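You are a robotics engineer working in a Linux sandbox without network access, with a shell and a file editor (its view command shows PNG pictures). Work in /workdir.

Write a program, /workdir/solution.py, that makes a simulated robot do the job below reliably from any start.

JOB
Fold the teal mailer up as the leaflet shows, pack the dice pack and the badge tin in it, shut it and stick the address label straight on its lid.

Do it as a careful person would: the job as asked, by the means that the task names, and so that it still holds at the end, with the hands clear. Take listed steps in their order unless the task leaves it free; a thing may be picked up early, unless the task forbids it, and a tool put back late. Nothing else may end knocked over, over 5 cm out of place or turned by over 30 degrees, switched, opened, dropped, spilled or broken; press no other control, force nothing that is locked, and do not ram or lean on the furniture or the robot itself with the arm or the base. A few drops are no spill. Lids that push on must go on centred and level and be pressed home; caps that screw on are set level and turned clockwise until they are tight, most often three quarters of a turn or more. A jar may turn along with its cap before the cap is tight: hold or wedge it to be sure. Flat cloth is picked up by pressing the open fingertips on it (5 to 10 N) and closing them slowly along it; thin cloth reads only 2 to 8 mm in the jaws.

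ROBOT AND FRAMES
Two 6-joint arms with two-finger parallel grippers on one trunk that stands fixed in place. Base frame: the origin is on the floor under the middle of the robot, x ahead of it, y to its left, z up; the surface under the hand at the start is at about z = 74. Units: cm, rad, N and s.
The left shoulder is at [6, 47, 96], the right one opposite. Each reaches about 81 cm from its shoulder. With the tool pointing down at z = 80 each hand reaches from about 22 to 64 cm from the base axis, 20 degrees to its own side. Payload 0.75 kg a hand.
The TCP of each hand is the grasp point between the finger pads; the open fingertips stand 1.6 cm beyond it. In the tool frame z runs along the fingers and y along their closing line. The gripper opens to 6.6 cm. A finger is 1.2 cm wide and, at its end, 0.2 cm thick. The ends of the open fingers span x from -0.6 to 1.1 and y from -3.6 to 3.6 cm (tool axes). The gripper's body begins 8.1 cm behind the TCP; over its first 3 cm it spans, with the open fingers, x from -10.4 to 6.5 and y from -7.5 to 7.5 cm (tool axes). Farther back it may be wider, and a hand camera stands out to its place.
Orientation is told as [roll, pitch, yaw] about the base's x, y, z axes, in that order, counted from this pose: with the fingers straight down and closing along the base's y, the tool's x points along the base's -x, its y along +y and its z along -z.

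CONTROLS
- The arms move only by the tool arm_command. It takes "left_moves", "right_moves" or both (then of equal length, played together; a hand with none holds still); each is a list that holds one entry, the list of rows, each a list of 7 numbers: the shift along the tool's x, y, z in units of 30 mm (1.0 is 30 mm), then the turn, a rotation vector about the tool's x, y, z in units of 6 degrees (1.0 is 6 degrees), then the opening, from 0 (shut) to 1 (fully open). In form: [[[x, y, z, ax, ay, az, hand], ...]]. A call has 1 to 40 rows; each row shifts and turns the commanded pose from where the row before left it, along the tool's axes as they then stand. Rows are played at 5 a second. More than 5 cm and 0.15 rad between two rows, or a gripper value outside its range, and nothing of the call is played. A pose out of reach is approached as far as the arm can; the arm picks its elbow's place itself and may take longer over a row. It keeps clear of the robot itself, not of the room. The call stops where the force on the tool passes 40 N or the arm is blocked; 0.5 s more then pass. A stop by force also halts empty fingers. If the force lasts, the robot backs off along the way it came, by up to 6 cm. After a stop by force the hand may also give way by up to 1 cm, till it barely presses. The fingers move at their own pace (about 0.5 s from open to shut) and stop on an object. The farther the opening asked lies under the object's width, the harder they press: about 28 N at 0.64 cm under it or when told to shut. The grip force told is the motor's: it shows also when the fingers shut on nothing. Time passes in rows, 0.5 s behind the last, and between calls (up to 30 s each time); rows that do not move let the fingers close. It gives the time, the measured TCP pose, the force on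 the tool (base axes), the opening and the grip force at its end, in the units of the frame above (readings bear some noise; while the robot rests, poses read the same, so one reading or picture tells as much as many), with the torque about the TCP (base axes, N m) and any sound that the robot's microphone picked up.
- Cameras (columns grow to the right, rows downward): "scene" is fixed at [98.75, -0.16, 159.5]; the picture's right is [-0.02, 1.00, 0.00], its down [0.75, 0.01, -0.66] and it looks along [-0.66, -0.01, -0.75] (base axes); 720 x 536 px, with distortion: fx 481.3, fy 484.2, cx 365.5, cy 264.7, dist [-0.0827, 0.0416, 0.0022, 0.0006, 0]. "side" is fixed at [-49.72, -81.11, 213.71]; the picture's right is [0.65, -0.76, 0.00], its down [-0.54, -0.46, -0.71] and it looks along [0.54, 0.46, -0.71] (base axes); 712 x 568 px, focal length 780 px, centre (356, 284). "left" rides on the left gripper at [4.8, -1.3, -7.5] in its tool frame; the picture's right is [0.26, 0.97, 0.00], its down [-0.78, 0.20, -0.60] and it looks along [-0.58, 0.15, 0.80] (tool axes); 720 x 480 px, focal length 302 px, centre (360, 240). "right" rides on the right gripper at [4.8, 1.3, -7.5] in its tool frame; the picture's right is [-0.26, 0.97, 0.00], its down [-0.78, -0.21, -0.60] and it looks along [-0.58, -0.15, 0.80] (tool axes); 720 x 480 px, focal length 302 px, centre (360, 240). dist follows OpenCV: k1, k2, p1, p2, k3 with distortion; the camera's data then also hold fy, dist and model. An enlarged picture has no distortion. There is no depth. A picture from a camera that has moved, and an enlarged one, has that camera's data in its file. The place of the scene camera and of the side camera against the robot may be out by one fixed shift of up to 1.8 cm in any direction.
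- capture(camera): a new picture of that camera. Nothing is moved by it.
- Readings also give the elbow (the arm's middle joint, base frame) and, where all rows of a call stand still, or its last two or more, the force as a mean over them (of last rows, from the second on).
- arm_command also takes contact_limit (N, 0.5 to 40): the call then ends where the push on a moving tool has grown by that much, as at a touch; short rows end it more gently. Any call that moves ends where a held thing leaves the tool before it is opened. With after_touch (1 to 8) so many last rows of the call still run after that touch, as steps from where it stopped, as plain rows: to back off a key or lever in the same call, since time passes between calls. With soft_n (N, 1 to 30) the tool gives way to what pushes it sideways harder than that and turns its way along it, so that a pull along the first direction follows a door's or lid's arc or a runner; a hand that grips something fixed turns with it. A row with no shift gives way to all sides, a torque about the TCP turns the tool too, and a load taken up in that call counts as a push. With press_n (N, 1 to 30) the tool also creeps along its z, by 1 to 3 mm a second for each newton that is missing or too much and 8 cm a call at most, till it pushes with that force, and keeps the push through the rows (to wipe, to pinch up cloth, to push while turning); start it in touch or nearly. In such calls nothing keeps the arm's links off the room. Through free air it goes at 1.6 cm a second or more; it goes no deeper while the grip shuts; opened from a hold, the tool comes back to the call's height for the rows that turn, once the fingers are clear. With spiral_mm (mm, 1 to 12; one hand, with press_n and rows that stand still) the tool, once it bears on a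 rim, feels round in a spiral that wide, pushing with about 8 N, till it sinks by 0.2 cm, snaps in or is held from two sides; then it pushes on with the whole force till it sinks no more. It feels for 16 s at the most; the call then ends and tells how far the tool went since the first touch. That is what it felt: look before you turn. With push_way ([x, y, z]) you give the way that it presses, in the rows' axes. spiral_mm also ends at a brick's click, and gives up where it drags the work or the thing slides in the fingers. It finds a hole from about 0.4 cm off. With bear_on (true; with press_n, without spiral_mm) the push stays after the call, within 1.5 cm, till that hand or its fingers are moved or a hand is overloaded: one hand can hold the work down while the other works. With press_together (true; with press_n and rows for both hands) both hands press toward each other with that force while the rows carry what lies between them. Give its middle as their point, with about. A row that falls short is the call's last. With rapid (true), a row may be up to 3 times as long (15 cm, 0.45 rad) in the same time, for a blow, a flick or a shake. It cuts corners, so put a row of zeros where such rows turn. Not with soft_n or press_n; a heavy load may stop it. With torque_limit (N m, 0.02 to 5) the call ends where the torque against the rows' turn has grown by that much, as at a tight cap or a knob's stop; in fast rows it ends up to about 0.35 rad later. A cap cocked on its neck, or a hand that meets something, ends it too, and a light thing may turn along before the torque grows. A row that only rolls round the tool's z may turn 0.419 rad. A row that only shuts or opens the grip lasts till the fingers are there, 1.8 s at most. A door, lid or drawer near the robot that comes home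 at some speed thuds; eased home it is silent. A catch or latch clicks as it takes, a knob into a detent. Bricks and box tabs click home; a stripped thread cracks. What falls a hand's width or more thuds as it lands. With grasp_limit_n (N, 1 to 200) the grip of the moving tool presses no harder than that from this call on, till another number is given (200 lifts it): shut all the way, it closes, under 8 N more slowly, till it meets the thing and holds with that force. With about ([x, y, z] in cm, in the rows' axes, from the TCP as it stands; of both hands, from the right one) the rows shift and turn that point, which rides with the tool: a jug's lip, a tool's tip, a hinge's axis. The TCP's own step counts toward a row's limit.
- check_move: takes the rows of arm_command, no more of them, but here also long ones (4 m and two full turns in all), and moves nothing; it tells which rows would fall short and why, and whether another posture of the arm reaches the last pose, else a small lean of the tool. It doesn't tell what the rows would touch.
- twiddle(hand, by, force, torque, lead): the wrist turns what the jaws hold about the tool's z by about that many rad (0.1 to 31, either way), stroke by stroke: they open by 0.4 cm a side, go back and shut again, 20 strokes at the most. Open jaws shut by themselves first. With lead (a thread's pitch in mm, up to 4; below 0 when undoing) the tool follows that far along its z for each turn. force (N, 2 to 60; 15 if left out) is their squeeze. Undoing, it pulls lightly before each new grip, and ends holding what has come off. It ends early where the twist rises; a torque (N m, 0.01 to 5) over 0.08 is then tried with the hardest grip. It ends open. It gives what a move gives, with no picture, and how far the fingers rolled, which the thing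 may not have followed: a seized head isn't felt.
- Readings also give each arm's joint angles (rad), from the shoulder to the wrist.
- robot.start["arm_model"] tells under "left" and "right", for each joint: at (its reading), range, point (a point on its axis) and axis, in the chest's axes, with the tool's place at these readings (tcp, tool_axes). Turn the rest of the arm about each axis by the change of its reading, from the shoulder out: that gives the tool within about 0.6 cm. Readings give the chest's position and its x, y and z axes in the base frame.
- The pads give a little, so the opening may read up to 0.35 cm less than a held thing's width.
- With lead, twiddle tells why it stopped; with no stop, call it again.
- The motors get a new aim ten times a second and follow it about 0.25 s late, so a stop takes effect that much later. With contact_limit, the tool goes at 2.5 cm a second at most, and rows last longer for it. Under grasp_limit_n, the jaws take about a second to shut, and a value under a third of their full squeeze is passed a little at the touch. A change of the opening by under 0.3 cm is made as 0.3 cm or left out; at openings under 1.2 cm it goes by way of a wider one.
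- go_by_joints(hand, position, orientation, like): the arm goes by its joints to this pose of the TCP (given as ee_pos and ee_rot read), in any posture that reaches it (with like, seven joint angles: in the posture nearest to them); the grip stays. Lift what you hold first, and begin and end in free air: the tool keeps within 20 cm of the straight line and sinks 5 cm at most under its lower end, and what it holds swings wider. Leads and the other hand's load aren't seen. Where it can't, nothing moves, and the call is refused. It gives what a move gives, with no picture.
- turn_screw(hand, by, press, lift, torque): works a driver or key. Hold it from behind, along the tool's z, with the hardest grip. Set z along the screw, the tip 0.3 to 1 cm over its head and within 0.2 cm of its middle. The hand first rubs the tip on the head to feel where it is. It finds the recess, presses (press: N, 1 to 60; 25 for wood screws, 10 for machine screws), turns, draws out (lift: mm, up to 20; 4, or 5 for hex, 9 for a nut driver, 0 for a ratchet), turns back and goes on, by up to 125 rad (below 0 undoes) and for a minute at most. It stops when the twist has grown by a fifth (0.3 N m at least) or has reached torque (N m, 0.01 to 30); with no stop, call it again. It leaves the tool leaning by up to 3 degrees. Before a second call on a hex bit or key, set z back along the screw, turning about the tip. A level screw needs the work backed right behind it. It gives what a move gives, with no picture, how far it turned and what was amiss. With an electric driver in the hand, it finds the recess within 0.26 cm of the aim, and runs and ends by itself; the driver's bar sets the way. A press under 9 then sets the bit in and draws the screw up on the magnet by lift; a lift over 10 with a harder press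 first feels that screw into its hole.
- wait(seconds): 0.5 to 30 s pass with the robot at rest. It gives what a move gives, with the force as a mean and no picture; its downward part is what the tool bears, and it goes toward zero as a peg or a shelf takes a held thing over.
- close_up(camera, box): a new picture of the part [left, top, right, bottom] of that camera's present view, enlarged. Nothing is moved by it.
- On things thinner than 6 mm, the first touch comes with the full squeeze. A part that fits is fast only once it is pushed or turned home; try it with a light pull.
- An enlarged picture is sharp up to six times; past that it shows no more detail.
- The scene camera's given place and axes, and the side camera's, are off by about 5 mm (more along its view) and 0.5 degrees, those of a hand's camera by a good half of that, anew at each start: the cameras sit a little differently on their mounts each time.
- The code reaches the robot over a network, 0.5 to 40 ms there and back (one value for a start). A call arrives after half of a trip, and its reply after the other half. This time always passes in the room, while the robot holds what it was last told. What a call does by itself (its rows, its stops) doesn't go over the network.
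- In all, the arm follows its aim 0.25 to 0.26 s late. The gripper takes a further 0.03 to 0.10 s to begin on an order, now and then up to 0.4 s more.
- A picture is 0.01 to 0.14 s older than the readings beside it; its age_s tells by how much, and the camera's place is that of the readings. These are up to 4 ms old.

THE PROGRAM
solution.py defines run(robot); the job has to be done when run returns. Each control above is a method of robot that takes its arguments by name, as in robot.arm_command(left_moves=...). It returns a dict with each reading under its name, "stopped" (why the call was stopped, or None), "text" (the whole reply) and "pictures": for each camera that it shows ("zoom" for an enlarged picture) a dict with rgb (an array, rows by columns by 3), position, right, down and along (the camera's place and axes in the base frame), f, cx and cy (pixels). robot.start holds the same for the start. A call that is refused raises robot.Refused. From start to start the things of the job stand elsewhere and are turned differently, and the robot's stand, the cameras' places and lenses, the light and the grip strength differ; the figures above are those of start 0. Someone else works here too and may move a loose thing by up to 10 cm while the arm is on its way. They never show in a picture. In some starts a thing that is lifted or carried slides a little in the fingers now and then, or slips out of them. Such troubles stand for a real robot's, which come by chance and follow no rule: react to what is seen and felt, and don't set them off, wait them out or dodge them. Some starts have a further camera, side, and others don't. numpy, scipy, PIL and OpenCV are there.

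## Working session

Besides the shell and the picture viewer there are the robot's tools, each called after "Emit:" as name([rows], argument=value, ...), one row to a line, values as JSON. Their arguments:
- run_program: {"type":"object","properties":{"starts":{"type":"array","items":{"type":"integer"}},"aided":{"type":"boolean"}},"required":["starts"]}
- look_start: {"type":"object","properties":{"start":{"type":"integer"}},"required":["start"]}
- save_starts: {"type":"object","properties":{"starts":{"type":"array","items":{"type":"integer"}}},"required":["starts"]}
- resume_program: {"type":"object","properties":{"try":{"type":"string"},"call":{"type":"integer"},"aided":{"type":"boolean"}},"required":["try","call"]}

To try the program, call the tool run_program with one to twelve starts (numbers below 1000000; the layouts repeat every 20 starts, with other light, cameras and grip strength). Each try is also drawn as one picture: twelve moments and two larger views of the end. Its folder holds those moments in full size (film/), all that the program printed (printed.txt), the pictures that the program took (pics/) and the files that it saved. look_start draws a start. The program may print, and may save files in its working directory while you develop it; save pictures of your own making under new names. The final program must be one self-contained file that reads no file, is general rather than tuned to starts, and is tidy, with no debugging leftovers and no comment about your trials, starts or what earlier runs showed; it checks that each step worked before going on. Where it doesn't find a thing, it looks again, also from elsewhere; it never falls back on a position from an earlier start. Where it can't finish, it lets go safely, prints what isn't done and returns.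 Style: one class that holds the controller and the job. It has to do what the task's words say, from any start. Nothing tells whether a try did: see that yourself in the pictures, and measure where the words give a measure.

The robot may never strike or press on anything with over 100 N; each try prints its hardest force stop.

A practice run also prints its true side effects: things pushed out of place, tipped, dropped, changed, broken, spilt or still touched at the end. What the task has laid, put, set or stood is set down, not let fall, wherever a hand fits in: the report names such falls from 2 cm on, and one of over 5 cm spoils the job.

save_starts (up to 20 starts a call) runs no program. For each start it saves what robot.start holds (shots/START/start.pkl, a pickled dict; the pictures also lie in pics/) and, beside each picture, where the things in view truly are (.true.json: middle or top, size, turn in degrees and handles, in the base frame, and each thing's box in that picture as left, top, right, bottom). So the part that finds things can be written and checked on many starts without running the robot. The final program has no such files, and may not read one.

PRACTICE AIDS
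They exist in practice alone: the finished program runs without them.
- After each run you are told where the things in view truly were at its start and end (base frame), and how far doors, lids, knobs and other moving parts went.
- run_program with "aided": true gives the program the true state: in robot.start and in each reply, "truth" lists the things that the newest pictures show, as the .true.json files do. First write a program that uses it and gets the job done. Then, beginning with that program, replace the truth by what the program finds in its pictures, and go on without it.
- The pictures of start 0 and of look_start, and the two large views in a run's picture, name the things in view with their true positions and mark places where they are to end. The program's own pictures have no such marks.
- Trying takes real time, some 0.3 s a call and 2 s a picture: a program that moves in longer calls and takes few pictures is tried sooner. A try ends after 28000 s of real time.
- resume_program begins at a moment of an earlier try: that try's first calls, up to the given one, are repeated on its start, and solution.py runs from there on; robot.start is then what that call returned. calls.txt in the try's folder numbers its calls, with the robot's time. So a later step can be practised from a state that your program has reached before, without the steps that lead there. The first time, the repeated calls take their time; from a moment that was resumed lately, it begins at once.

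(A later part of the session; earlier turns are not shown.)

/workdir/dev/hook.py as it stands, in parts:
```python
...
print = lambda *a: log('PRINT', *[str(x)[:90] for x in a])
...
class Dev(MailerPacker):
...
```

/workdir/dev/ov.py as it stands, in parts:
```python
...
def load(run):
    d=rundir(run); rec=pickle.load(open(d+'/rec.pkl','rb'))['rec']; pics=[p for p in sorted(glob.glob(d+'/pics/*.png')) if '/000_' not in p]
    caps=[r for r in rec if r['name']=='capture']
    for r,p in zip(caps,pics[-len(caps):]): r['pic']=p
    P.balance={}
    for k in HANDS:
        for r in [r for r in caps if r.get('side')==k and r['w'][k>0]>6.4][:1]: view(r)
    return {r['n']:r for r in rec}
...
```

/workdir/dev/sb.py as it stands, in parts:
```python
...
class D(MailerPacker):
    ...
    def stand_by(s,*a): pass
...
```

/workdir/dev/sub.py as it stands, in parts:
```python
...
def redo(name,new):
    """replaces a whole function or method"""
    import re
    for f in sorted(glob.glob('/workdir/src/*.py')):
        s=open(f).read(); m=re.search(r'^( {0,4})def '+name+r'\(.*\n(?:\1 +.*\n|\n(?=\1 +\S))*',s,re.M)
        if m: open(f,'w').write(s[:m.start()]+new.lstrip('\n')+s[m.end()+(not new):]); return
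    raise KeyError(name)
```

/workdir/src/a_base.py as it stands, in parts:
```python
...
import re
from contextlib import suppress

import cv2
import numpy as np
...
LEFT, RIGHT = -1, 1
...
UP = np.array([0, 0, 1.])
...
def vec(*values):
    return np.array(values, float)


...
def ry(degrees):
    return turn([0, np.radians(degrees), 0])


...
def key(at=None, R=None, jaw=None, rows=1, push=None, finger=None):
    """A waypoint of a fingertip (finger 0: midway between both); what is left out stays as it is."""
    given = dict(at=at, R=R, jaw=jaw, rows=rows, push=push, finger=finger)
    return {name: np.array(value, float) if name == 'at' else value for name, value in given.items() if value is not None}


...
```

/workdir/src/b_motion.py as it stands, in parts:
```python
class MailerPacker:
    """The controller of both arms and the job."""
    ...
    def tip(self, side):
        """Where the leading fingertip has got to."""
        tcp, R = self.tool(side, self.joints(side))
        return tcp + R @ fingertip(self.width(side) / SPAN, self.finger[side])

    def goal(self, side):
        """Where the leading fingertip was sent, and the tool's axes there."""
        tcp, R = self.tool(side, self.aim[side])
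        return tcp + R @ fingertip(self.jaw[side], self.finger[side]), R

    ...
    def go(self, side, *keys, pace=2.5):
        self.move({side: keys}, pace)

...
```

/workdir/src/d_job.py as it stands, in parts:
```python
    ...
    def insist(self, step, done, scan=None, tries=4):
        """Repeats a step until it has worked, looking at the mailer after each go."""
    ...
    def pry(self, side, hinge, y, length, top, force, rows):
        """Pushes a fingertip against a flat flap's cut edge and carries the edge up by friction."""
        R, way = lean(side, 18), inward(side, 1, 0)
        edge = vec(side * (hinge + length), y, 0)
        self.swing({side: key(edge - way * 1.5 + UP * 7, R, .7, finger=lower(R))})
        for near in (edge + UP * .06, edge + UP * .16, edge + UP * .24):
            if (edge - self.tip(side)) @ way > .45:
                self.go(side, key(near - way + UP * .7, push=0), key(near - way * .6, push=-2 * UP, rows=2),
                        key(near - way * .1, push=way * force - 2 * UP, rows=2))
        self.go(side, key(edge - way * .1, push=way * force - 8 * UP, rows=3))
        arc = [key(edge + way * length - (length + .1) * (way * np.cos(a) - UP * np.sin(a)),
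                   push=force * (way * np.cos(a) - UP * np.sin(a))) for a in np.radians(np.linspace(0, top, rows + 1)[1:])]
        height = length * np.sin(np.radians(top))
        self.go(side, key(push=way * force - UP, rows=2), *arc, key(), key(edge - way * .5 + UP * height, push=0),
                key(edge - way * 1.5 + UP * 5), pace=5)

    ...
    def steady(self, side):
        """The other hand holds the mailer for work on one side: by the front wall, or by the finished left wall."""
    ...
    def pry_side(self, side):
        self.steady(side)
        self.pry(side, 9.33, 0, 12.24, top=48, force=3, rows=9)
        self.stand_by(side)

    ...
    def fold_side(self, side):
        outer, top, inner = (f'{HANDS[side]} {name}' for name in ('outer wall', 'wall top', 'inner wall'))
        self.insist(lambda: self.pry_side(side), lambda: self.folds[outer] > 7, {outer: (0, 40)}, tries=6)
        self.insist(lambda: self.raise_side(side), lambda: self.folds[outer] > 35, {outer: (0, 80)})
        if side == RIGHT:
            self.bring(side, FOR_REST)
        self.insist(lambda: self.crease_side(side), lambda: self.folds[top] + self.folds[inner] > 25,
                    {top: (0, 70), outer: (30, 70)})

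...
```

```bash
cd /workdir && dev/l | cut -c1-200 | head -60
```

```text
/workdir/runs/103_start58
== 9 raising the right wall @248 t=652 cpu=0
250 R [22.9 -0.1 3.2] [0.2 -0.1 0.4] 4.59 [1 0 5] 
252 R [22.5 -0.2 0.6] [0.2 -0.2 0.2] 4.59 [-7 -6 4] 
254 R [21.9 -0.5 0.2] [-0.1 -0.5 0.1] 4.62 [-10 -9 4] 
256 R [21.8 -0.5 0.1] [0.1 -0.5 0.0] 4.69 [-10 -14 5] 
258 R [21.8 -0.5 -0.2] [0.1 -0.5 -0.2] 4.65 [-9 -11 5] 
260 R [21.7 -0.4 -0.1] [0.0 -0.4 -0.1] 4.65 [-2 -7 8] 
262 R [21.7 -0.4 -0.1] [0.0 -0.4 -0.1] 4.69 [-9 -13 2] 
264 R [21.2 -0.3 2.6] [-0.3 -0.3 0.3] 4.65 [4 -1 -6] row=6 rwt=8 riw=8 
266 R [20.4 -0.5 4.8] [-0.4 -0.5 0.3] 4.62 [2 -2 -9] row=14 rwt=11 riw=10 
268 R [19.3 -0.6 6.8] [-0.5 -0.6 0.2] 4.62 [1 0 -8] row=24 
270 R [18.0 -0.7 8.5] [-0.4 -0.7 0.1] 4.62 [2 -1 -9] row=33 
272 R [17.3 -0.8 9.3] [-0.3 -0.8 0.2] 4.62 [-10 -12 0] row=39 
274 R [23.1 -0.2 5.3] [0.1 -0.2 0.3] 4.59 [1 1 5] row=12 rwt=-0 riw=0 
278 pry_side [0 0.2 0.2] 264 96 8 | row 12/12
285 leave [0.0 0.2 0.5] 269 91 9 | row 50/90
288 fold_side [-0.1 0.1 0.5] 183 97 5 |
296 leave [0 0.1 0.4] 234 97 7 | row 48/48 rwt 38/30 riw 0/9
PRINT The mailer is folded packed shut and labelled.
END 302 t 725.7
```

```bash
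cd /workdir && python3 - <<'E'
import glob,pickle,numpy as np
for d in sorted(glob.glob('runs/0[6-9]*_start*')):
    if d[5:8] not in('075','080','086','098'): continue
    try: rec=pickle.load(open(d+'/rec.pkl','rb'))['rec']
    except: continue
    out=[];cur=[]
    for i,r in enumerate(rec):
        if r['where'].startswith('pry<'):
            w=r['where'].split('<')[1]
            k=0 if abs(r['goal'][0][2])<.4 and r['goal'][0][0]<-10 else 1 if abs(r['goal'][1][2])<.4 and r['goal'][1][0]>20 else None
            if k is not None and r['goal'][k][2]>.03: out.append('%s%s:%.1f/%.1f'%(w[-4],'LR'[k],abs(r['tip'][k][0])-abs(r['goal'][k][0]),r['tip'][k][2]))
    print(d[5:],*out)
E
```

```text
075_start17
075_start18
075_start19
075_start20
075_start24
075_start25
075_start3
075_start31
080_start40 bL:-0.2/-0.0 rL:0.0/-0.1 sL:-0.0/0.0 sR:0.0/-0.0
080_start41 bL:-0.3/-0.1 rL:-0.0/-0.0 sL:0.1/0.0 sR:0.0/0.0
080_start42 bL:-0.2/-0.0 rL:-0.0/-0.0 sL:0.1/0.0 sR:0.0/-0.0
080_start44 bL:-0.3/-0.1 rL:-0.1/0.0 sL:-0.0/-0.1 sR:-0.2/0.1
080_start45 bL:-0.1/0.1 rL:0.0/0.1 sL:-0.1/0.0 sR:-0.1/-0.0
080_start46 bL:-0.1/0.0 rL:-0.1/0.1 sL:0.4/-0.0 sL:-0.1/-0.0 sR:-0.1/0.0
080_start47 bL:-0.2/-0.0 rL:0.0/-0.1 sL:0.1/0.0 sR:0.1/0.0
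080_start59 bL:-0.3/-0.0 rL:-0.0/0.0 sL:0.1/-0.0 sR:-0.1/0.0
086_start43 bL:-0.1/0.0 rL:0.1/0.1 sL:0.2/0.1
086_start48 bL:-0.2/-0.1 rL:0.1/-0.0 sL:0.1/0.0 sR:0.1/0.0
086_start49 bL:-0.1/0.0 rL:0.0/0.1 sL:-0.1/0.0 sR:-0.2/0.1
086_start50 bL:-0.4/0.0 rL:-0.0/0.1 sL:0.1/-0.0 sR:-0.1/0.0
086_start51 bL:-0.3/-0.0 rL:0.0/-0.1 sL:0.0/0.0 sR:-0.0/-0.1
086_start52 bL:-0.3/0.1 rL:-0.0/-0.0 sL:-0.1/0.1 sR:-0.1/0.0
086_start53 bL:-0.3/0.0 rL:-0.0/-0.0 sL:0.0/-0.0 sR:-0.1/0.1
086_start54 bL:-0.4/-0.1 rL:-0.0/-0.0 sL:0.0/-0.1 sR:-0.0/-0.0
098_start55 bL:-0.1/-0.0 rL:0.1/0.0 sL:-0.1/0.1 sR:-0.1/0.0
098_start56 bL:-0.2/-0.1 rL:0.0/-0.1 sL:-0.0/0.0 sR:-0.1/0.0
098_start57 bL:-3.3/0.6 bL:-0.3/0.0 rL:-0.1/0.0 sL:-0.1/-0.1 sR:0.1/0.0
098_start58 bL:-0.4/0.0 rL:0.0/-0.0 sL:0.1/0.1 sR:0.1/0.2 sR:-1.0/0.4 sR:-1.0/0.3 sR:-1.1/0.3 sR:-1.0/0.3 sR:-1.2/0.3
098_start60 bL:-0.2/-0.0 rL:0.0/0.0 sL:0.1/0.1 sL:0.1/0.2 sR:-0.1/0.0
098_start61 bL:-0.4/0.0 rL:-0.0/0.0 sL:0.0/0.0 sR:-0.2/0.1
098_start62 bL:-0.2/-0.1 rL:0.0/-0.0 sL:0.1/0.0 sR:-0.0/0.1
098_start63 bL:-0.0/0.1 rL:0.0/0.0 sL:0.2/0.0 sR:0.0/-0.1
```

```bash
cd /workdir && python3 - <<'E'
import sys; sys.path.insert(0,'dev'); from sub import *
sub('''        for near in (edge + UP * .06, edge + UP * .16, edge + UP * .24):
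            if (edge - self.tip(side)) @ way > .45:
                self.go(side, key(near - way + UP * .7, push=0), key(near - way * .6, push=-2 * UP, rows=2),
                        key(near - way * .1, push=way * force - 2 * UP, rows=2))
''','''        near = edge + UP * .06
        for _ in range(4):
            self.go(side, key(near - way + UP * .7, push=0), key(near - way * .6, push=-2 * UP, rows=2),
                    key(near - way * .1, push=way * force - 2 * UP, rows=2))
            short = (edge - self.tip(side)) @ way
            if -.6 < short < .45 and self.tip(side)[2] < .17:
                break
            near = near + UP * (.09 if short > .45 else -.13)
''')
E
dev/mk 9 9 098_start58 s255
```

```text
098_start58 call 255
```

Emit:
resume_program(try="098_start58", call=255, aided=true)

```text
start 58: the program ran to its end; ended at 767 s after 57 calls; force stops 0; side effects: none; picture: runs/104_start58/film.png
truly, at the start (base frame, cm): teal mailer middle [31.9, -10.8, 74.1], turned -100.0 degrees; dice pack middle [51.4, 22.6, 74.9], turned 133.0 degrees; teal mailer inside top [32.3, -10.9, 74.3], turned -100.0 degrees; badge tin middle [57.1, 33.7, 74.8], turned -117.0 degrees; address label middle [44.9, -55.4, 81.5], turned -116.0 degrees; teal mailer left inner wall middle [35.3, 7.7, 74.1], turned to 0.0 degrees (shut 90.0, open 0.0); teal mailer left wall top middle [34.8, 4.5, 74.1], turned to 0.0 degrees (shut 90.0, open 0.0); teal mailer left outer wall middle [34.2, 1.3, 74.1], turned to -0.0 degrees (shut 90.0, open 0.0); teal mailer left front ear middle [25.9, 1.9, 74.1], turned to -0.0 degrees (shut 90.0, open 0.0); teal mailer left back ear middle [42.1, -1.1, 74.1], turned to 0.0 degrees (shut 90.0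, open 0.0); teal mailer left lid wing middle [50.1, -3.6, 74.1], turned to 0.0 degrees (shut 90.0, open 0.0); teal mailer front wall middle [23.8, -9.3, 74.1], turned to 0.0 degrees (shut 90.0, open 0.0); teal mailer right back ear middle [38.0, -23.5, 74.1], turned to 0.0 degrees (shut 90.0, open 0.0); teal mailer back wall middle [40.2, -12.3, 74.1], turned to -0.0 degrees (shut 90.0, open 0.0); teal mailer right outer wall middle [29.7, -22.9, 74.1], turned to -0.0 degrees (shut 90.0, open 0.0); teal mailer right wall top middle [29.1, -26.1, 74.1], turned to 0.0 degrees (shut 90.0, open 0.0)
truly, at the end (base frame, cm): teal mailer middle [38.3, 9.6, 74.1], turned -88.0 degrees; dice pack middle [25.0, 29.9, 74.9], turned 43.0 degrees; badge tin middle [57.1, 33.7, 74.8], turned -117.0 degrees; address label middle [44.9, -55.4, 81.5], turned -116.0 degrees; teal mailer left lid wing middle [43.4, 20.1, 85.3], turned to 1.9 degrees (shut 90.0, open 0.0); teal mailer tuck flap middle [44.0, 9.8, 93.1], turned to 0.1 degrees (shut 90.0, open 0.0); teal mailer left wall top middle [37.9, 18.6, 80.0], turned to 92.4 degrees (shut 90.0, open 0.0); teal mailer left front ear middle [34.9, 18.5, 77.0], turned to 89.5 degrees (shut 90.0, open 0.0); teal mailer left outer wall middle [37.9, 18.9, 77.1], turned to 89.5 degrees (shut 90.0, open 0.0); teal mailer left inner wall middle [37.9, 18.2, 77.1], turned to 86.9 degrees (shut 90.0, open 0.0); teal mailer lid middle [43.9, 9.8, 85.3], turned to 0.0 degrees (shut 90.0, open 0.0); teal mailer front wall middle [32.8, 9.4, 77.1], turned to 89.2 degrees (shut 90.0, open 0.0); lead plug middle [41.4, 38.6, 74.7], turned -90.0 degrees; motor lead middle [29.1, 42.2, 74.3]; teal mailer back wall middle [43.7, 9.8, 77.1],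 turned to 88.8 degrees (shut 90.0, open 0.0); teal mailer right inner wall middle [39.0, -9.2, 74.2], turned to 0.4 degrees (shut 90.0, open 0.0)
truly, parts that move: teal mailer left inner wall turns from 90 (shut) to 0 (open) degrees: 0 at the start, 0 to 86.9 on the way, 86.9 at the end; teal mailer left wall top turns from 90 (shut) to 0 (open) degrees: 0 at the start, 0 to 93.7 on the way, 92.4 at the end; teal mailer left outer wall turns from 90 (shut) to 0 (open) degrees: -0 at the start, -0 to 89.6 on the way, 89.5 at the end; teal mailer left front ear turns from 90 (shut) to 0 (open) degrees: -0 at the start, -0 to 89.5 on the way, 89.5 at the end; teal mailer left back ear turns from 90 (shut) to 0 (open) degrees: 0 at the start, 0 to 89.5 on the way, 89.5 at the end; teal mailer left lid wing turns from 90 (shut) to 0 (open) degrees: 0 at the start, 0 to 2 on the way, 1.9 at the end; teal mailer front wall turns from 90 (shut) to 0 (open) degrees: 0 at the start, 0 to 89.2 on the way, 89.2 at the end; teal mailer right back ear turns from 90 (shut) to 0 (open) degrees: 0 at the start, 0 to 88.5 on the way, 88.4 at the end
```

```bash
cd /workdir && dev/l | cut -c1-200 | head; dev/rd . 255 266 R
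```

```text
/workdir/runs/104_start58
== 9 raising the right wall @255 t=668 cpu=0
264 pry_side [0 0.1 0.4] 266 97 8 | row -1/0
272 pry_side [-0.2 0 0.5] 257 95 7 | row -1/0
279 pry_side [-0.1 0.1 0.5] 260 97 8 | rfe 90/91 row -1/0
288 pry_side [0 0.0 0.6] 263 97 8 | row -1/-0
297 pry_side [-0.1 0.0 -0.2] 259 95 7 | row -1/-0
306 pry_side [-0.1 0.1 -0.1] 265 96 7 | row -1/0
PRINT Not done: raising the right wall (the card does not stay as it should).
END 312 t 766.9
256 swing 671 | R w4.59 F -10 -8 2 @ 23.2 -0.1 7.4 e 0.1 -0.1 0.4
257 pry 673 | R w4.59 F -7 -7 4 @ 20.6 -1.1 0.4 e -1.1 -1.1 0.3
258 pry 674 | R w4.59 F -9 -8 4 @ 20.6 -1.0 0.2 e -1.1 -1.0 0.3
259 pry 676 | R w4.69 F -10 -15 5 @ 21.7 -0.5 -0.2 e 0.1 -0.5 -0.0
260 pry 677 | R w4.65 F -0 -3 -7 @ 21.7 -0.5 -0.2 e 0.0 -0.5 -0.2
261 pry 681 | R w4.59 F 2 1 4 @ 23.2 -0.1 5.3 e 0.2 -0.1 0.3
262 swing 683 | R w6.60 F 9 10 -4 @ 14.9 -7.6 16.3 e 0.2 -0.1 0.3
265 swing 686 | R w4.59 F -10 -8 2 @ 23.3 -0.1 7.4 e 0.2 -0.1 0.4
266 pry 688 | R w4.59 F -9 -9 3 @ 20.5 -1.0 0.4 e -1.2 -1.0 0.3
```

```bash
cd /workdir && dev/rd . 266 290 R | grep pry; PEEK=pry,3,right dev/mk 9 9 098_start58 s255; cat > dev/x3.py <<'E'

_ins = MailerPacker.insist
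def _once(s, step, done, scan=None, tries=4):
    return _ins(s, step, done, scan, 1)
MailerPacker.insist = _once
E
X=x3 PEEK=pry,3,right dev/mk 9 9 098_start58 s255
```

```text
266 pry 688 | R w4.59 F -9 -9 3 @ 20.5 -1.0 0.4 e -1.2 -1.0 0.3
267 pry 690 | R w4.69 F -9 -15 4 @ 21.8 -0.5 -0.1 e 0.1 -0.5 -0.0
268 pry 691 | R w4.65 F -6 -9 3 @ 21.8 -0.4 -0.1 e 0.1 -0.4 -0.1
269 pry 695 | R w4.59 F 1 2 4 @ 23.3 -0.0 5.3 e 0.2 -0.0 0.3
274 pry 701 | R w4.69 F -9 -13 5 @ 21.7 -0.5 0.1 e 0.0 -0.5 0.0
275 pry 702 | R w4.62 F -8 -12 7 @ 21.7 -0.5 -0.2 e 0.0 -0.5 -0.2
276 pry 706 | R w4.59 F 1 2 5 @ 23.2 -0.2 5.4 e 0.1 -0.2 0.4
281 pry 713 | R w4.59 F -8 -8 4 @ 20.7 -1.1 0.4 e -1.0 -1.1 0.3
282 pry 715 | R w4.59 F -6 -6 4 @ 20.6 -1.1 0.3 e -1.0 -1.1 0.4
283 pry 717 | R w4.69 F -10 -13 4 @ 21.7 -0.5 -0.1 e 0.0 -0.5 0.1
284 pry 718 | R w4.62 F 0 -4 -6 @ 21.8 -0.6 -0.1 e 0.1 -0.6 -0.1
285 pry 722 | R w4.59 F 2 2 4 @ 23.1 -0.0 5.4 e 0.1 -0.0 0.4
290 pry 729 | R w4.59 F -5 -4 3 @ 20.5 -1.1 0.3 e -1.1 -1.1 0.3
098_start58 call 255
098_start58 call 255
```

Emit:
resume_program(try="098_start58", call=255, aided=true)

```text
start 58: the program ran to its end; ended at 700 s after 36 calls; force stops 0; side effects: none; picture: runs/105_start58/film.png
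truly, at the start (base frame, cm): teal mailer middle [31.9, -10.8, 74.1], turned -100.0 degrees; dice pack middle [51.4, 22.6, 74.9], turned 133.0 degrees; teal mailer inside top [32.3, -10.9, 74.3], turned -100.0 degrees; badge tin middle [57.1, 33.7, 74.8], turned -117.0 degrees; address label middle [44.9, -55.4, 81.5], turned -116.0 degrees; teal mailer left inner wall middle [35.3, 7.7, 74.1], turned to 0.0 degrees (shut 90.0, open 0.0); teal mailer left wall top middle [34.8, 4.5, 74.1], turned to 0.0 degrees (shut 90.0, open 0.0); teal mailer left outer wall middle [34.2, 1.3, 74.1], turned to -0.0 degrees (shut 90.0, open 0.0); teal mailer left front ear middle [25.9, 1.9, 74.1], turned to -0.0 degrees (shut 90.0, open 0.0); teal mailer left back ear middle [42.1, -1.1, 74.1], turned to 0.0 degrees (shut 90.0, open 0.0); teal mailer left lid wing middle [50.1, -3.6, 74.1], turned to 0.0 degrees (shut 90.0, open 0.0); teal mailer front wall middle [23.8, -9.3, 74.1], turned to 0.0 degrees (shut 90.0, open 0.0); teal mailer right back ear middle [38.0, -23.5, 74.1], turned to 0.0 degrees (shut 90.0, open 0.0); teal mailer back wall middle [40.2, -12.3, 74.1], turned to -0.0 degrees (shut 90.0, open 0.0); teal mailer right outer wall middle [29.7, -22.9, 74.1], turned to -0.0 degrees (shut 90.0, open 0.0); teal mailer right wall top middle [29.1, -26.1, 74.1], turned to 0.0 degrees (shut 90.0, open 0.0)
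truly, at the end (base frame, cm): teal mailer middle [38.1, 9.4, 74.1], turned -88.0 degrees; dice pack middle [25.0, 29.9, 74.9], turned 43.0 degrees; badge tin middle [57.1, 33.7, 74.8], turned -117.0 degrees; address label middle [44.9, -55.4, 81.5], turned -116.0 degrees; teal mailer left lid wing middle [43.4, 19.9, 85.3], turned to 2.0 degrees (shut 90.0, open 0.0); teal mailer tuck flap middle [44.0, 9.6, 93.1], turned to 0.1 degrees (shut 90.0, open 0.0); teal mailer left wall top middle [37.9, 18.4, 80.0], turned to 92.3 degrees (shut 90.0, open 0.0); teal mailer left front ear middle [34.8, 18.3, 77.0], turned to 89.5 degrees (shut 90.0, open 0.0); teal mailer left outer wall middle [37.9, 18.7, 77.1], turned to 89.5 degrees (shut 90.0, open 0.0); teal mailer left inner wall middle [37.9, 18.0, 77.1], turned to 87.0 degrees (shut 90.0, open 0.0); teal mailer lid middle [43.8, 9.5, 85.3], turned to 0.1 degrees (shut 90.0, open 0.0); teal mailer front wall middle [32.7, 9.2, 77.1], turned to 89.1 degrees (shut 90.0, open 0.0); lead plug middle [41.4, 38.6, 74.7], turned -90.0 degrees; motor lead middle [29.1, 42.2, 74.3]; teal mailer back wall middle [43.6, 9.5, 77.1], turned to 88.7 degrees (shut 90.0, open 0.0); teal mailer right inner wall middle [38.7, -9.4, 74.2], turned to 0.2 degrees (shut 90.0, open 0.0)
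truly, parts that move: teal mailer left inner wall turns from 90 (shut) to 0 (open) degrees: 0 at the start, 0 to 87 on the way, 87 at the end; teal mailer left wall top turns from 90 (shut) to 0 (open) degrees: 0 at the start, 0 to 93.6 on the way, 92.3 at the end; teal mailer left outer wall turns from 90 (shut) to 0 (open) degrees: -0 at the start, -0 to 89.6 on the way, 89.5 at the end; teal mailer left front ear turns from 90 (shut) to 0 (open) degrees: -0 at the start, -0 to 89.5 on the way, 89.5 at the end; teal mailer left back ear turns from 90 (shut) to 0 (open) degrees: 0 at the start, 0 to 89.5 on the way, 89.5 at the end; teal mailer left lid wing turns from 90 (shut) to 0 (open) degrees: 0 at the start, 0 to 2 on the way, 2 at the end; teal mailer front wall turns from 90 (shut) to 0 (open) degrees: 0 at the start, 0 to 89.1 on the way, 89.1 at the end; teal mailer right back ear turns from 90 (shut) to 0 (open) degrees: 0 at the start, 0 to 88.5 on the way, 88.5 at the end
```

```bash
cd /workdir && dev/l | cut -c1-200 | head -30; ls runs/105*/pics | head -40
```

```text
/workdir/runs/105_start58
== 9 raising the right wall @255 t=668 cpu=0
257 R [22.8 -0.3 0.9] [0.2 -0.3 0.2] 4.59 [-8 -8 4] 
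259 R [21.6 -0.7 0.2] [-0.4 -0.7 0.2] 4.59 [-8 -8 5] 
261 R [20.6 -1.1 0.4] [-1.1 -1.1 0.3] 4.59 [-8 -8 4] 
263 R [22.5 0 0.6] [0.1 0 0.3] 4.59 [-4 -6 5] 
265 R [20.6 -1.1 0.2] [-1.0 -1.1 0.3] 4.59 [-9 -8 5] 
267 R [22.6 -0.1 0.4] [0.2 -0.1 0.2] 4.59 [-6 -5 4] 
269 R [21.8 -0.5 -0.2] [0.1 -0.5 0.0] 4.69 [-10 -14 6] 
271 R [21.8 -0.6 -0.1] [0.1 -0.6 -0.1] 4.65 [0 -4 -4] 
273 R [21.6 -0.3 1.2] [-0.1 -0.3 0.1] 4.69 [0 -6 -9] row=2 rwt=5 riw=4 
275 R [19.7 -1.0 4.8] [-1.1 -1.0 0.3] 4.59 [0 1 -8] row=-0 rwt=-0 riw=0 
277 R [18.3 -1.0 7.7] [-0.9 -1.0 0.2] 4.59 [1 0 -7] 
279 R [17.0 -1.0 9.3] [-0.6 -1.0 0.1] 4.59 [-9 -10 1] 
281 R [23.2 -0.1 5.4] [0.1 -0.1 0.4] 4.59 [2 2 5] 
285 pry_side [-0.2 0.1 0.6] 259 95 9 | row -2/-0
PRINT Not done: raising the right wall (the card does not stay as it should).
END 291 t 700.4
301_right.json
301_right.png
304_right.json
304_right.png
306_right.json
306_right.png
308_right.json
308_right.png
310_right.json
310_right.png
312_right.json
312_right.png
314_right.json
314_right.png
316_right.json
316_right.png
318_right.json
318_right.png
320_right.json
320_right.png
322_right.json
322_right.png
324_right.json
324_right.png
326_right.json
326_right.png
328_right.json
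328_right.png
330_left.json
330_left.png
331_right.json
331_right.png
```

```bash
cd /workdir && python3 - <<'E'
import cv2,numpy as np
fs=['runs/105_start58/pics/%d_right.png'%i for i in (316,318,320,322)]
im=[cv2.imread(f) for f in fs]
cv2.imwrite('v/a.png',np.vstack([np.hstack(im[:2]),np.hstack(im[2:])]))
E
```

```text
(no output)
```

View /workdir/v/a.png

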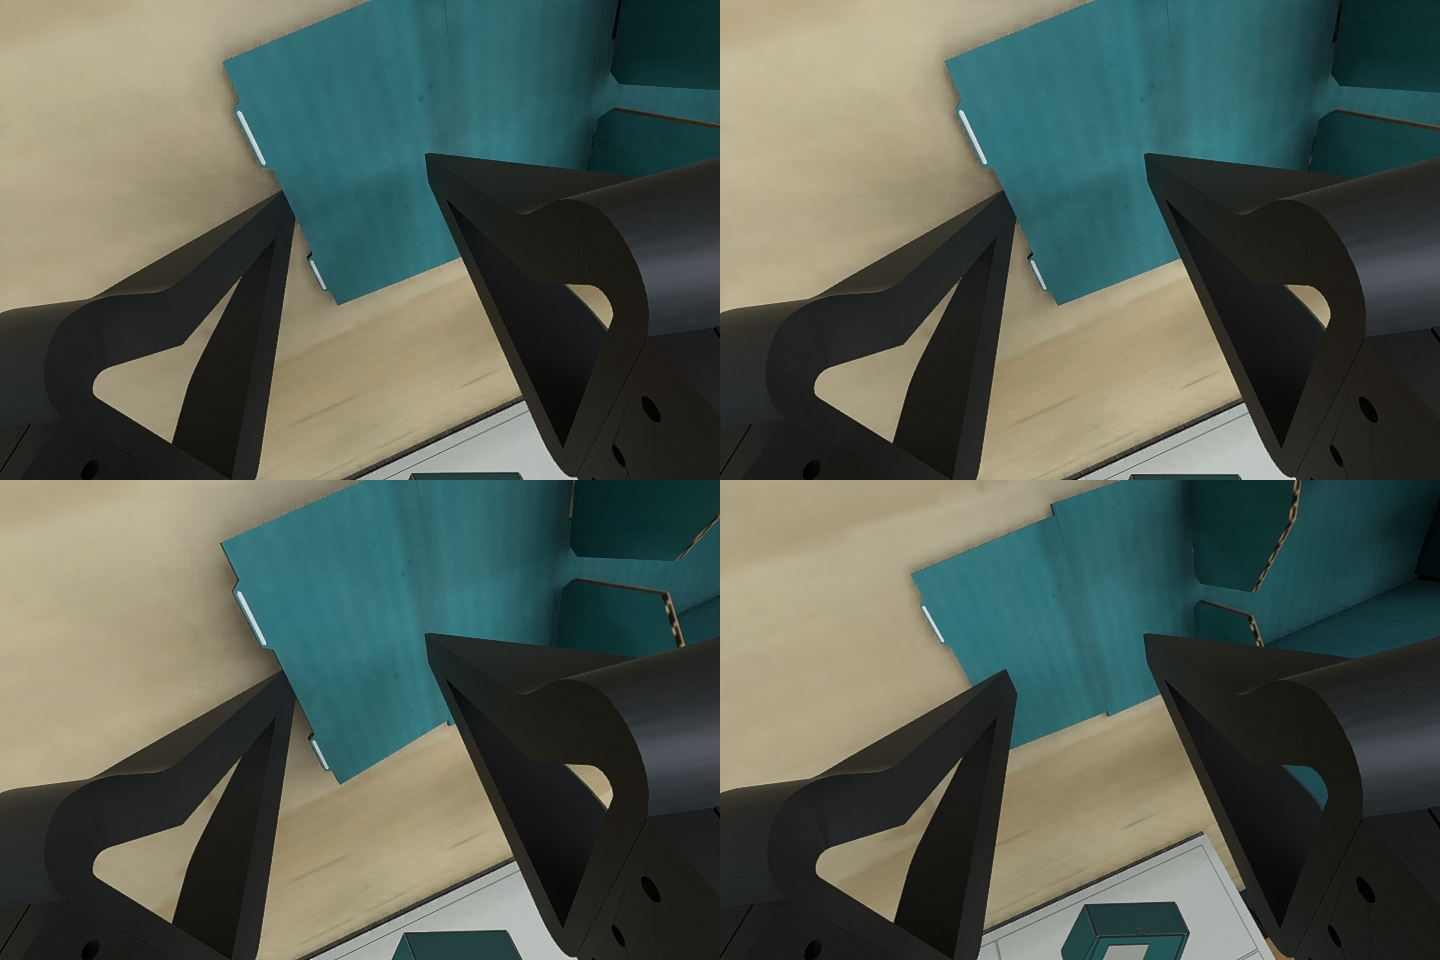

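```bash
cd /workdir && python3 - <<'E'
import sys; sys.path.insert(0,'dev'); from sub import *
redo('pry_side','''    def pry_side(self, side, heel):
        """Prises a flat side wall up; the hand on the finished wall can heel the mailer to bring the edge off the table."""
        self.steady(side)
        upright = self.goal(-side)[1]
        self.go(-side, key(R=ry(-heel) @ upright, rows=2))
        self.pry(side, 9.33, 0, 12.24, top=48, force=3, rows=9)
        self.go(-side, key(R=upright, rows=2))
        self.stand_by(side)
''')
sub('''        self.insist(lambda: self.pry_side(side), lambda: self.folds[outer] > 7, {outer: (0, 40)}, tries=6)
''','''        heels = iter(vec(3, 2, 3, 4, 3, 4) * (side == RIGHT))
        self.insist(lambda: self.pry_side(side, next(heels)), lambda: self.folds[outer] > 7, {outer: (0, 40)}, tries=6)
''')
E
cat > dev/x3.py <<'E'

_ins = MailerPacker.insist
def _once(s, step, done, scan=None, tries=4):
    return _ins(s, step, done, scan, 1)
MailerPacker.insist = _once
Dev.label_truth = lambda s, always=0: 'z=%.1f/%.1f' % (s.T['teal mailer right inner wall']['centre'][2], s.T['teal mailer']['centre'][2])
E
X=x3 PEEK=pry,3,right dev/mk 9 9 098_start58 s255
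```

```text
098_start58 call 255
```

Emit:
resume_program(try="098_start58", call=255, aided=true)

```text
start 58: the program ran to its end; ended at 741 s after 48 calls; force stops 0; side effects: none; picture: runs/106_start58/film.png
truly, at the start (base frame, cm): teal mailer middle [31.9, -10.8, 74.1], turned -100.0 degrees; dice pack middle [51.4, 22.6, 74.9], turned 133.0 degrees; teal mailer inside top [32.3, -10.9, 74.3], turned -100.0 degrees; badge tin middle [57.1, 33.7, 74.8], turned -117.0 degrees; address label middle [44.9, -55.4, 81.5], turned -116.0 degrees; teal mailer left inner wall middle [35.3, 7.7, 74.1], turned to 0.0 degrees (shut 90.0, open 0.0); teal mailer left wall top middle [34.8, 4.5, 74.1], turned to 0.0 degrees (shut 90.0, open 0.0); teal mailer left outer wall middle [34.2, 1.3, 74.1], turned to -0.0 degrees (shut 90.0, open 0.0); teal mailer left front ear middle [25.9, 1.9, 74.1], turned to -0.0 degrees (shut 90.0, open 0.0); teal mailer left back ear middle [42.1, -1.1, 74.1], turned to 0.0 degrees (shut 90.0, open 0.0); teal mailer left lid wing middle [50.1, -3.6, 74.1], turned to 0.0 degrees (shut 90.0, open 0.0); teal mailer front wall middle [23.8, -9.3, 74.1], turned to 0.0 degrees (shut 90.0, open 0.0); teal mailer right back ear middle [38.0, -23.5, 74.1], turned to 0.0 degrees (shut 90.0, open 0.0); teal mailer back wall middle [40.2, -12.3, 74.1], turned to -0.0 degrees (shut 90.0, open 0.0); teal mailer right outer wall middle [29.7, -22.9, 74.1], turned to -0.0 degrees (shut 90.0, open 0.0); teal mailer right wall top middle [29.1, -26.1, 74.1], turned to 0.0 degrees (shut 90.0, open 0.0)
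truly, at the end (base frame, cm): teal mailer middle [37.1, 2.4, 74.1], turned -91.0 degrees; dice pack middle [25.0, 29.9, 74.9], turned 43.0 degrees; teal mailer inside top [37.5, 2.4, 74.3], turned -91.0 degrees; badge tin middle [57.1, 33.7, 74.8], turned -117.0 degrees; address label middle [44.9, -55.4, 81.5], turned -116.0 degrees; teal mailer left lid wing middle [42.7, 12.7, 85.3], turned to 2.0 degrees (shut 90.0, open 0.0); teal mailer right inner wall middle [36.9, -11.1, 82.1], turned to 9.4 degrees (shut 90.0, open 0.0); teal mailer left wall top middle [37.2, 11.5, 80.0], turned to 93.1 degrees (shut 90.0, open 0.0); teal mailer right lid wing middle [42.6, -8.0, 85.3], turned to 0.2 degrees (shut 90.0, open 0.0); teal mailer tuck flap middle [42.8, 2.4, 93.1], turned to 0.1 degrees (shut 90.0, open 0.0); teal mailer right wall top middle [36.9, -10.9, 78.9], turned to 30.6 degrees (shut 90.0, open 0.0); teal mailer left front ear middle [34.1, 11.5, 77.0], turned to 89.5 degrees (shut 90.0, open 0.0); teal mailer left outer wall middle [37.2, 11.8, 77.1], turned to 89.5 degrees (shut 90.0, open 0.0); teal mailer left inner wall middle [37.2, 11.1, 77.1], turned to 86.2 degrees (shut 90.0, open 0.0); teal mailer lid middle [42.7, 2.4, 85.3], turned to 0.0 degrees (shut 90.0, open 0.0); teal mailer right outer wall middle [36.9, -8.9, 76.4], turned to 47.9 degrees (shut 90.0, open 0.0)
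truly, parts that move: teal mailer left inner wall turns from 90 (shut) to 0 (open) degrees: 0 at the start, 0 to 86.9 on the way, 86.2 at the end; teal mailer left wall top turns from 90 (shut) to 0 (open) degrees: 0 at the start, 0 to 94.3 on the way, 93.1 at the end; teal mailer left outer wall turns from 90 (shut) to 0 (open) degrees: -0 at the start, -0 to 90.3 on the way, 89.5 at the end; teal mailer left front ear turns from 90 (shut) to 0 (open) degrees: -0 at the start, -0 to 89.8 on the way, 89.5 at the end; teal mailer left back ear turns from 90 (shut) to 0 (open) degrees: 0 at the start, 0 to 89.8 on the way, 89.5 at the end; teal mailer left lid wing turns from 90 (shut) to 0 (open) degrees: 0 at the start, 0 to 2 on the way, 2 at the end; teal mailer front wall turns from 90 (shut) to 0 (open) degrees: 0 at the start, 0 to 89.2 on the way, 89.2 at the end; teal mailer right back ear turns from 90 (shut) to 0 (open) degrees: 0 at the start, 0 to 90.1 on the way, 88.5 at the end
```

```bash
cd /workdir && dev/l | cut -c1-200 | head -40
```

```text
/workdir/runs/106_start58
== 9 raising the right wall @255 t=668 cpu=0
258 R [22.9 -0.1 1.0] [0.3 -0.1 0.3] 4.59 [-6 -7 5] z=75.2/74.5
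260 R [21.7 -0.7 0.2] [-0.2 -0.7 0.1] 4.62 [-8 -8 5] z=75.2/74.5
262 R [21.7 -0.6 0.1] [0.0 -0.6 0.0] 4.69 [-10 -14 4] z=75.1/74.5
264 R [21.7 -0.6 -0.2] [0.0 -0.6 -0.2] 4.62 [-7 -10 6] z=74.9/74.5
266 R [21.5 -0.4 1.3] [-0.1 -0.4 0.1] 4.69 [1 -4 -8] row=3 rwt=1 riw=1 z=76.0/74.5
268 R [20.5 -0.4 4.8] [-0.3 -0.4 0.3] 4.62 [1 -2 -8] row=12 rwt=10 riw=9 z=78.3/74.5
270 R [18.7 -0.7 7.6] [-0.4 -0.7 0.1] 4.62 [3 -1 -7] row=25 z=80.5/74.6
272 R [17.3 -0.7 9.2] [-0.3 -0.7 0.0] 4.62 [-10 -12 1] row=35 z=81.9/74.7
274 R [23.2 -0.2 5.2] [0.1 -0.2 0.2] 4.59 [1 2 5] row=11 rwt=0 riw=0 z=77.3/74.6
279 pry_side [0.0 0.1 0.2] 259 97 7 | row 10/11
286 leave [-0.1 0 -0.3] 266 93 7 | row 49/90
289 bring [-0.2 0.0 0.1] 180 96 5 |
297 leave [0.0 0.1 0.9] 249 97 7 | row 48/47 rwt 39/31 riw 0/9
PRINT The mailer is folded packed shut and labelled.
END 303 t 741.1
```

```bash
cd /workdir && python3 - <<'E'
import sys; sys.path.insert(0,'dev'); from sub import *
sub('''        heels = iter(vec(3, 2, 3, 4, 3, 4) * (side == RIGHT))
''','''        heels = cycle((3 * (side == RIGHT), 0))
''')
sub('''from contextlib import suppress
''','''from contextlib import suppress
from itertools import cycle
''')
E
dev/mk; cat dev/s
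```

```text
#!/usr/bin/env python3
# s first [last] : one line per run + troubles
import sys,glob,re
a=int(sys.argv[1]); b=int(sys.argv[2]) if len(sys.argv)>2 else 9999
for d in sorted(glob.glob('/workdir/runs/*')):
    n=int(d.split('/')[-1].split('_')[0])
    if not a<=n<=b: continue
    try: L=open(d+'/log.txt').read().split('\n')
    except OSError: print(d,'no log'); continue
    st=None; cnt={}; tr=[]
    for l in L:
        if l.startswith('== '): st=l.split()[1]; cnt[st]=0
        elif '|' in l and st: cnt[st]+=1
        if ('STOP' in l and 'held thing' not in l) or l.startswith('EXC') or 'Error' in l or 'heard' in l or (l.startswith('PRINT') and 'arm stopped' not in l and 'is folded' not in l): tr.append(f'[{st}] '+re.sub(r'the force on the tool passed its limit at|\(the r.*? |PRINT |Trying again: ','',l)[-110:])
    print(d.split('/')[-1],'OK' if any('is folded' in l for l in L) else 'FAIL',' '.join(f'{k}:{v}' for k,v in cnt.items()),L[-2],[l for l in L if 'label off' in l][-1:])
    for t in tr: print('     ',t)
```

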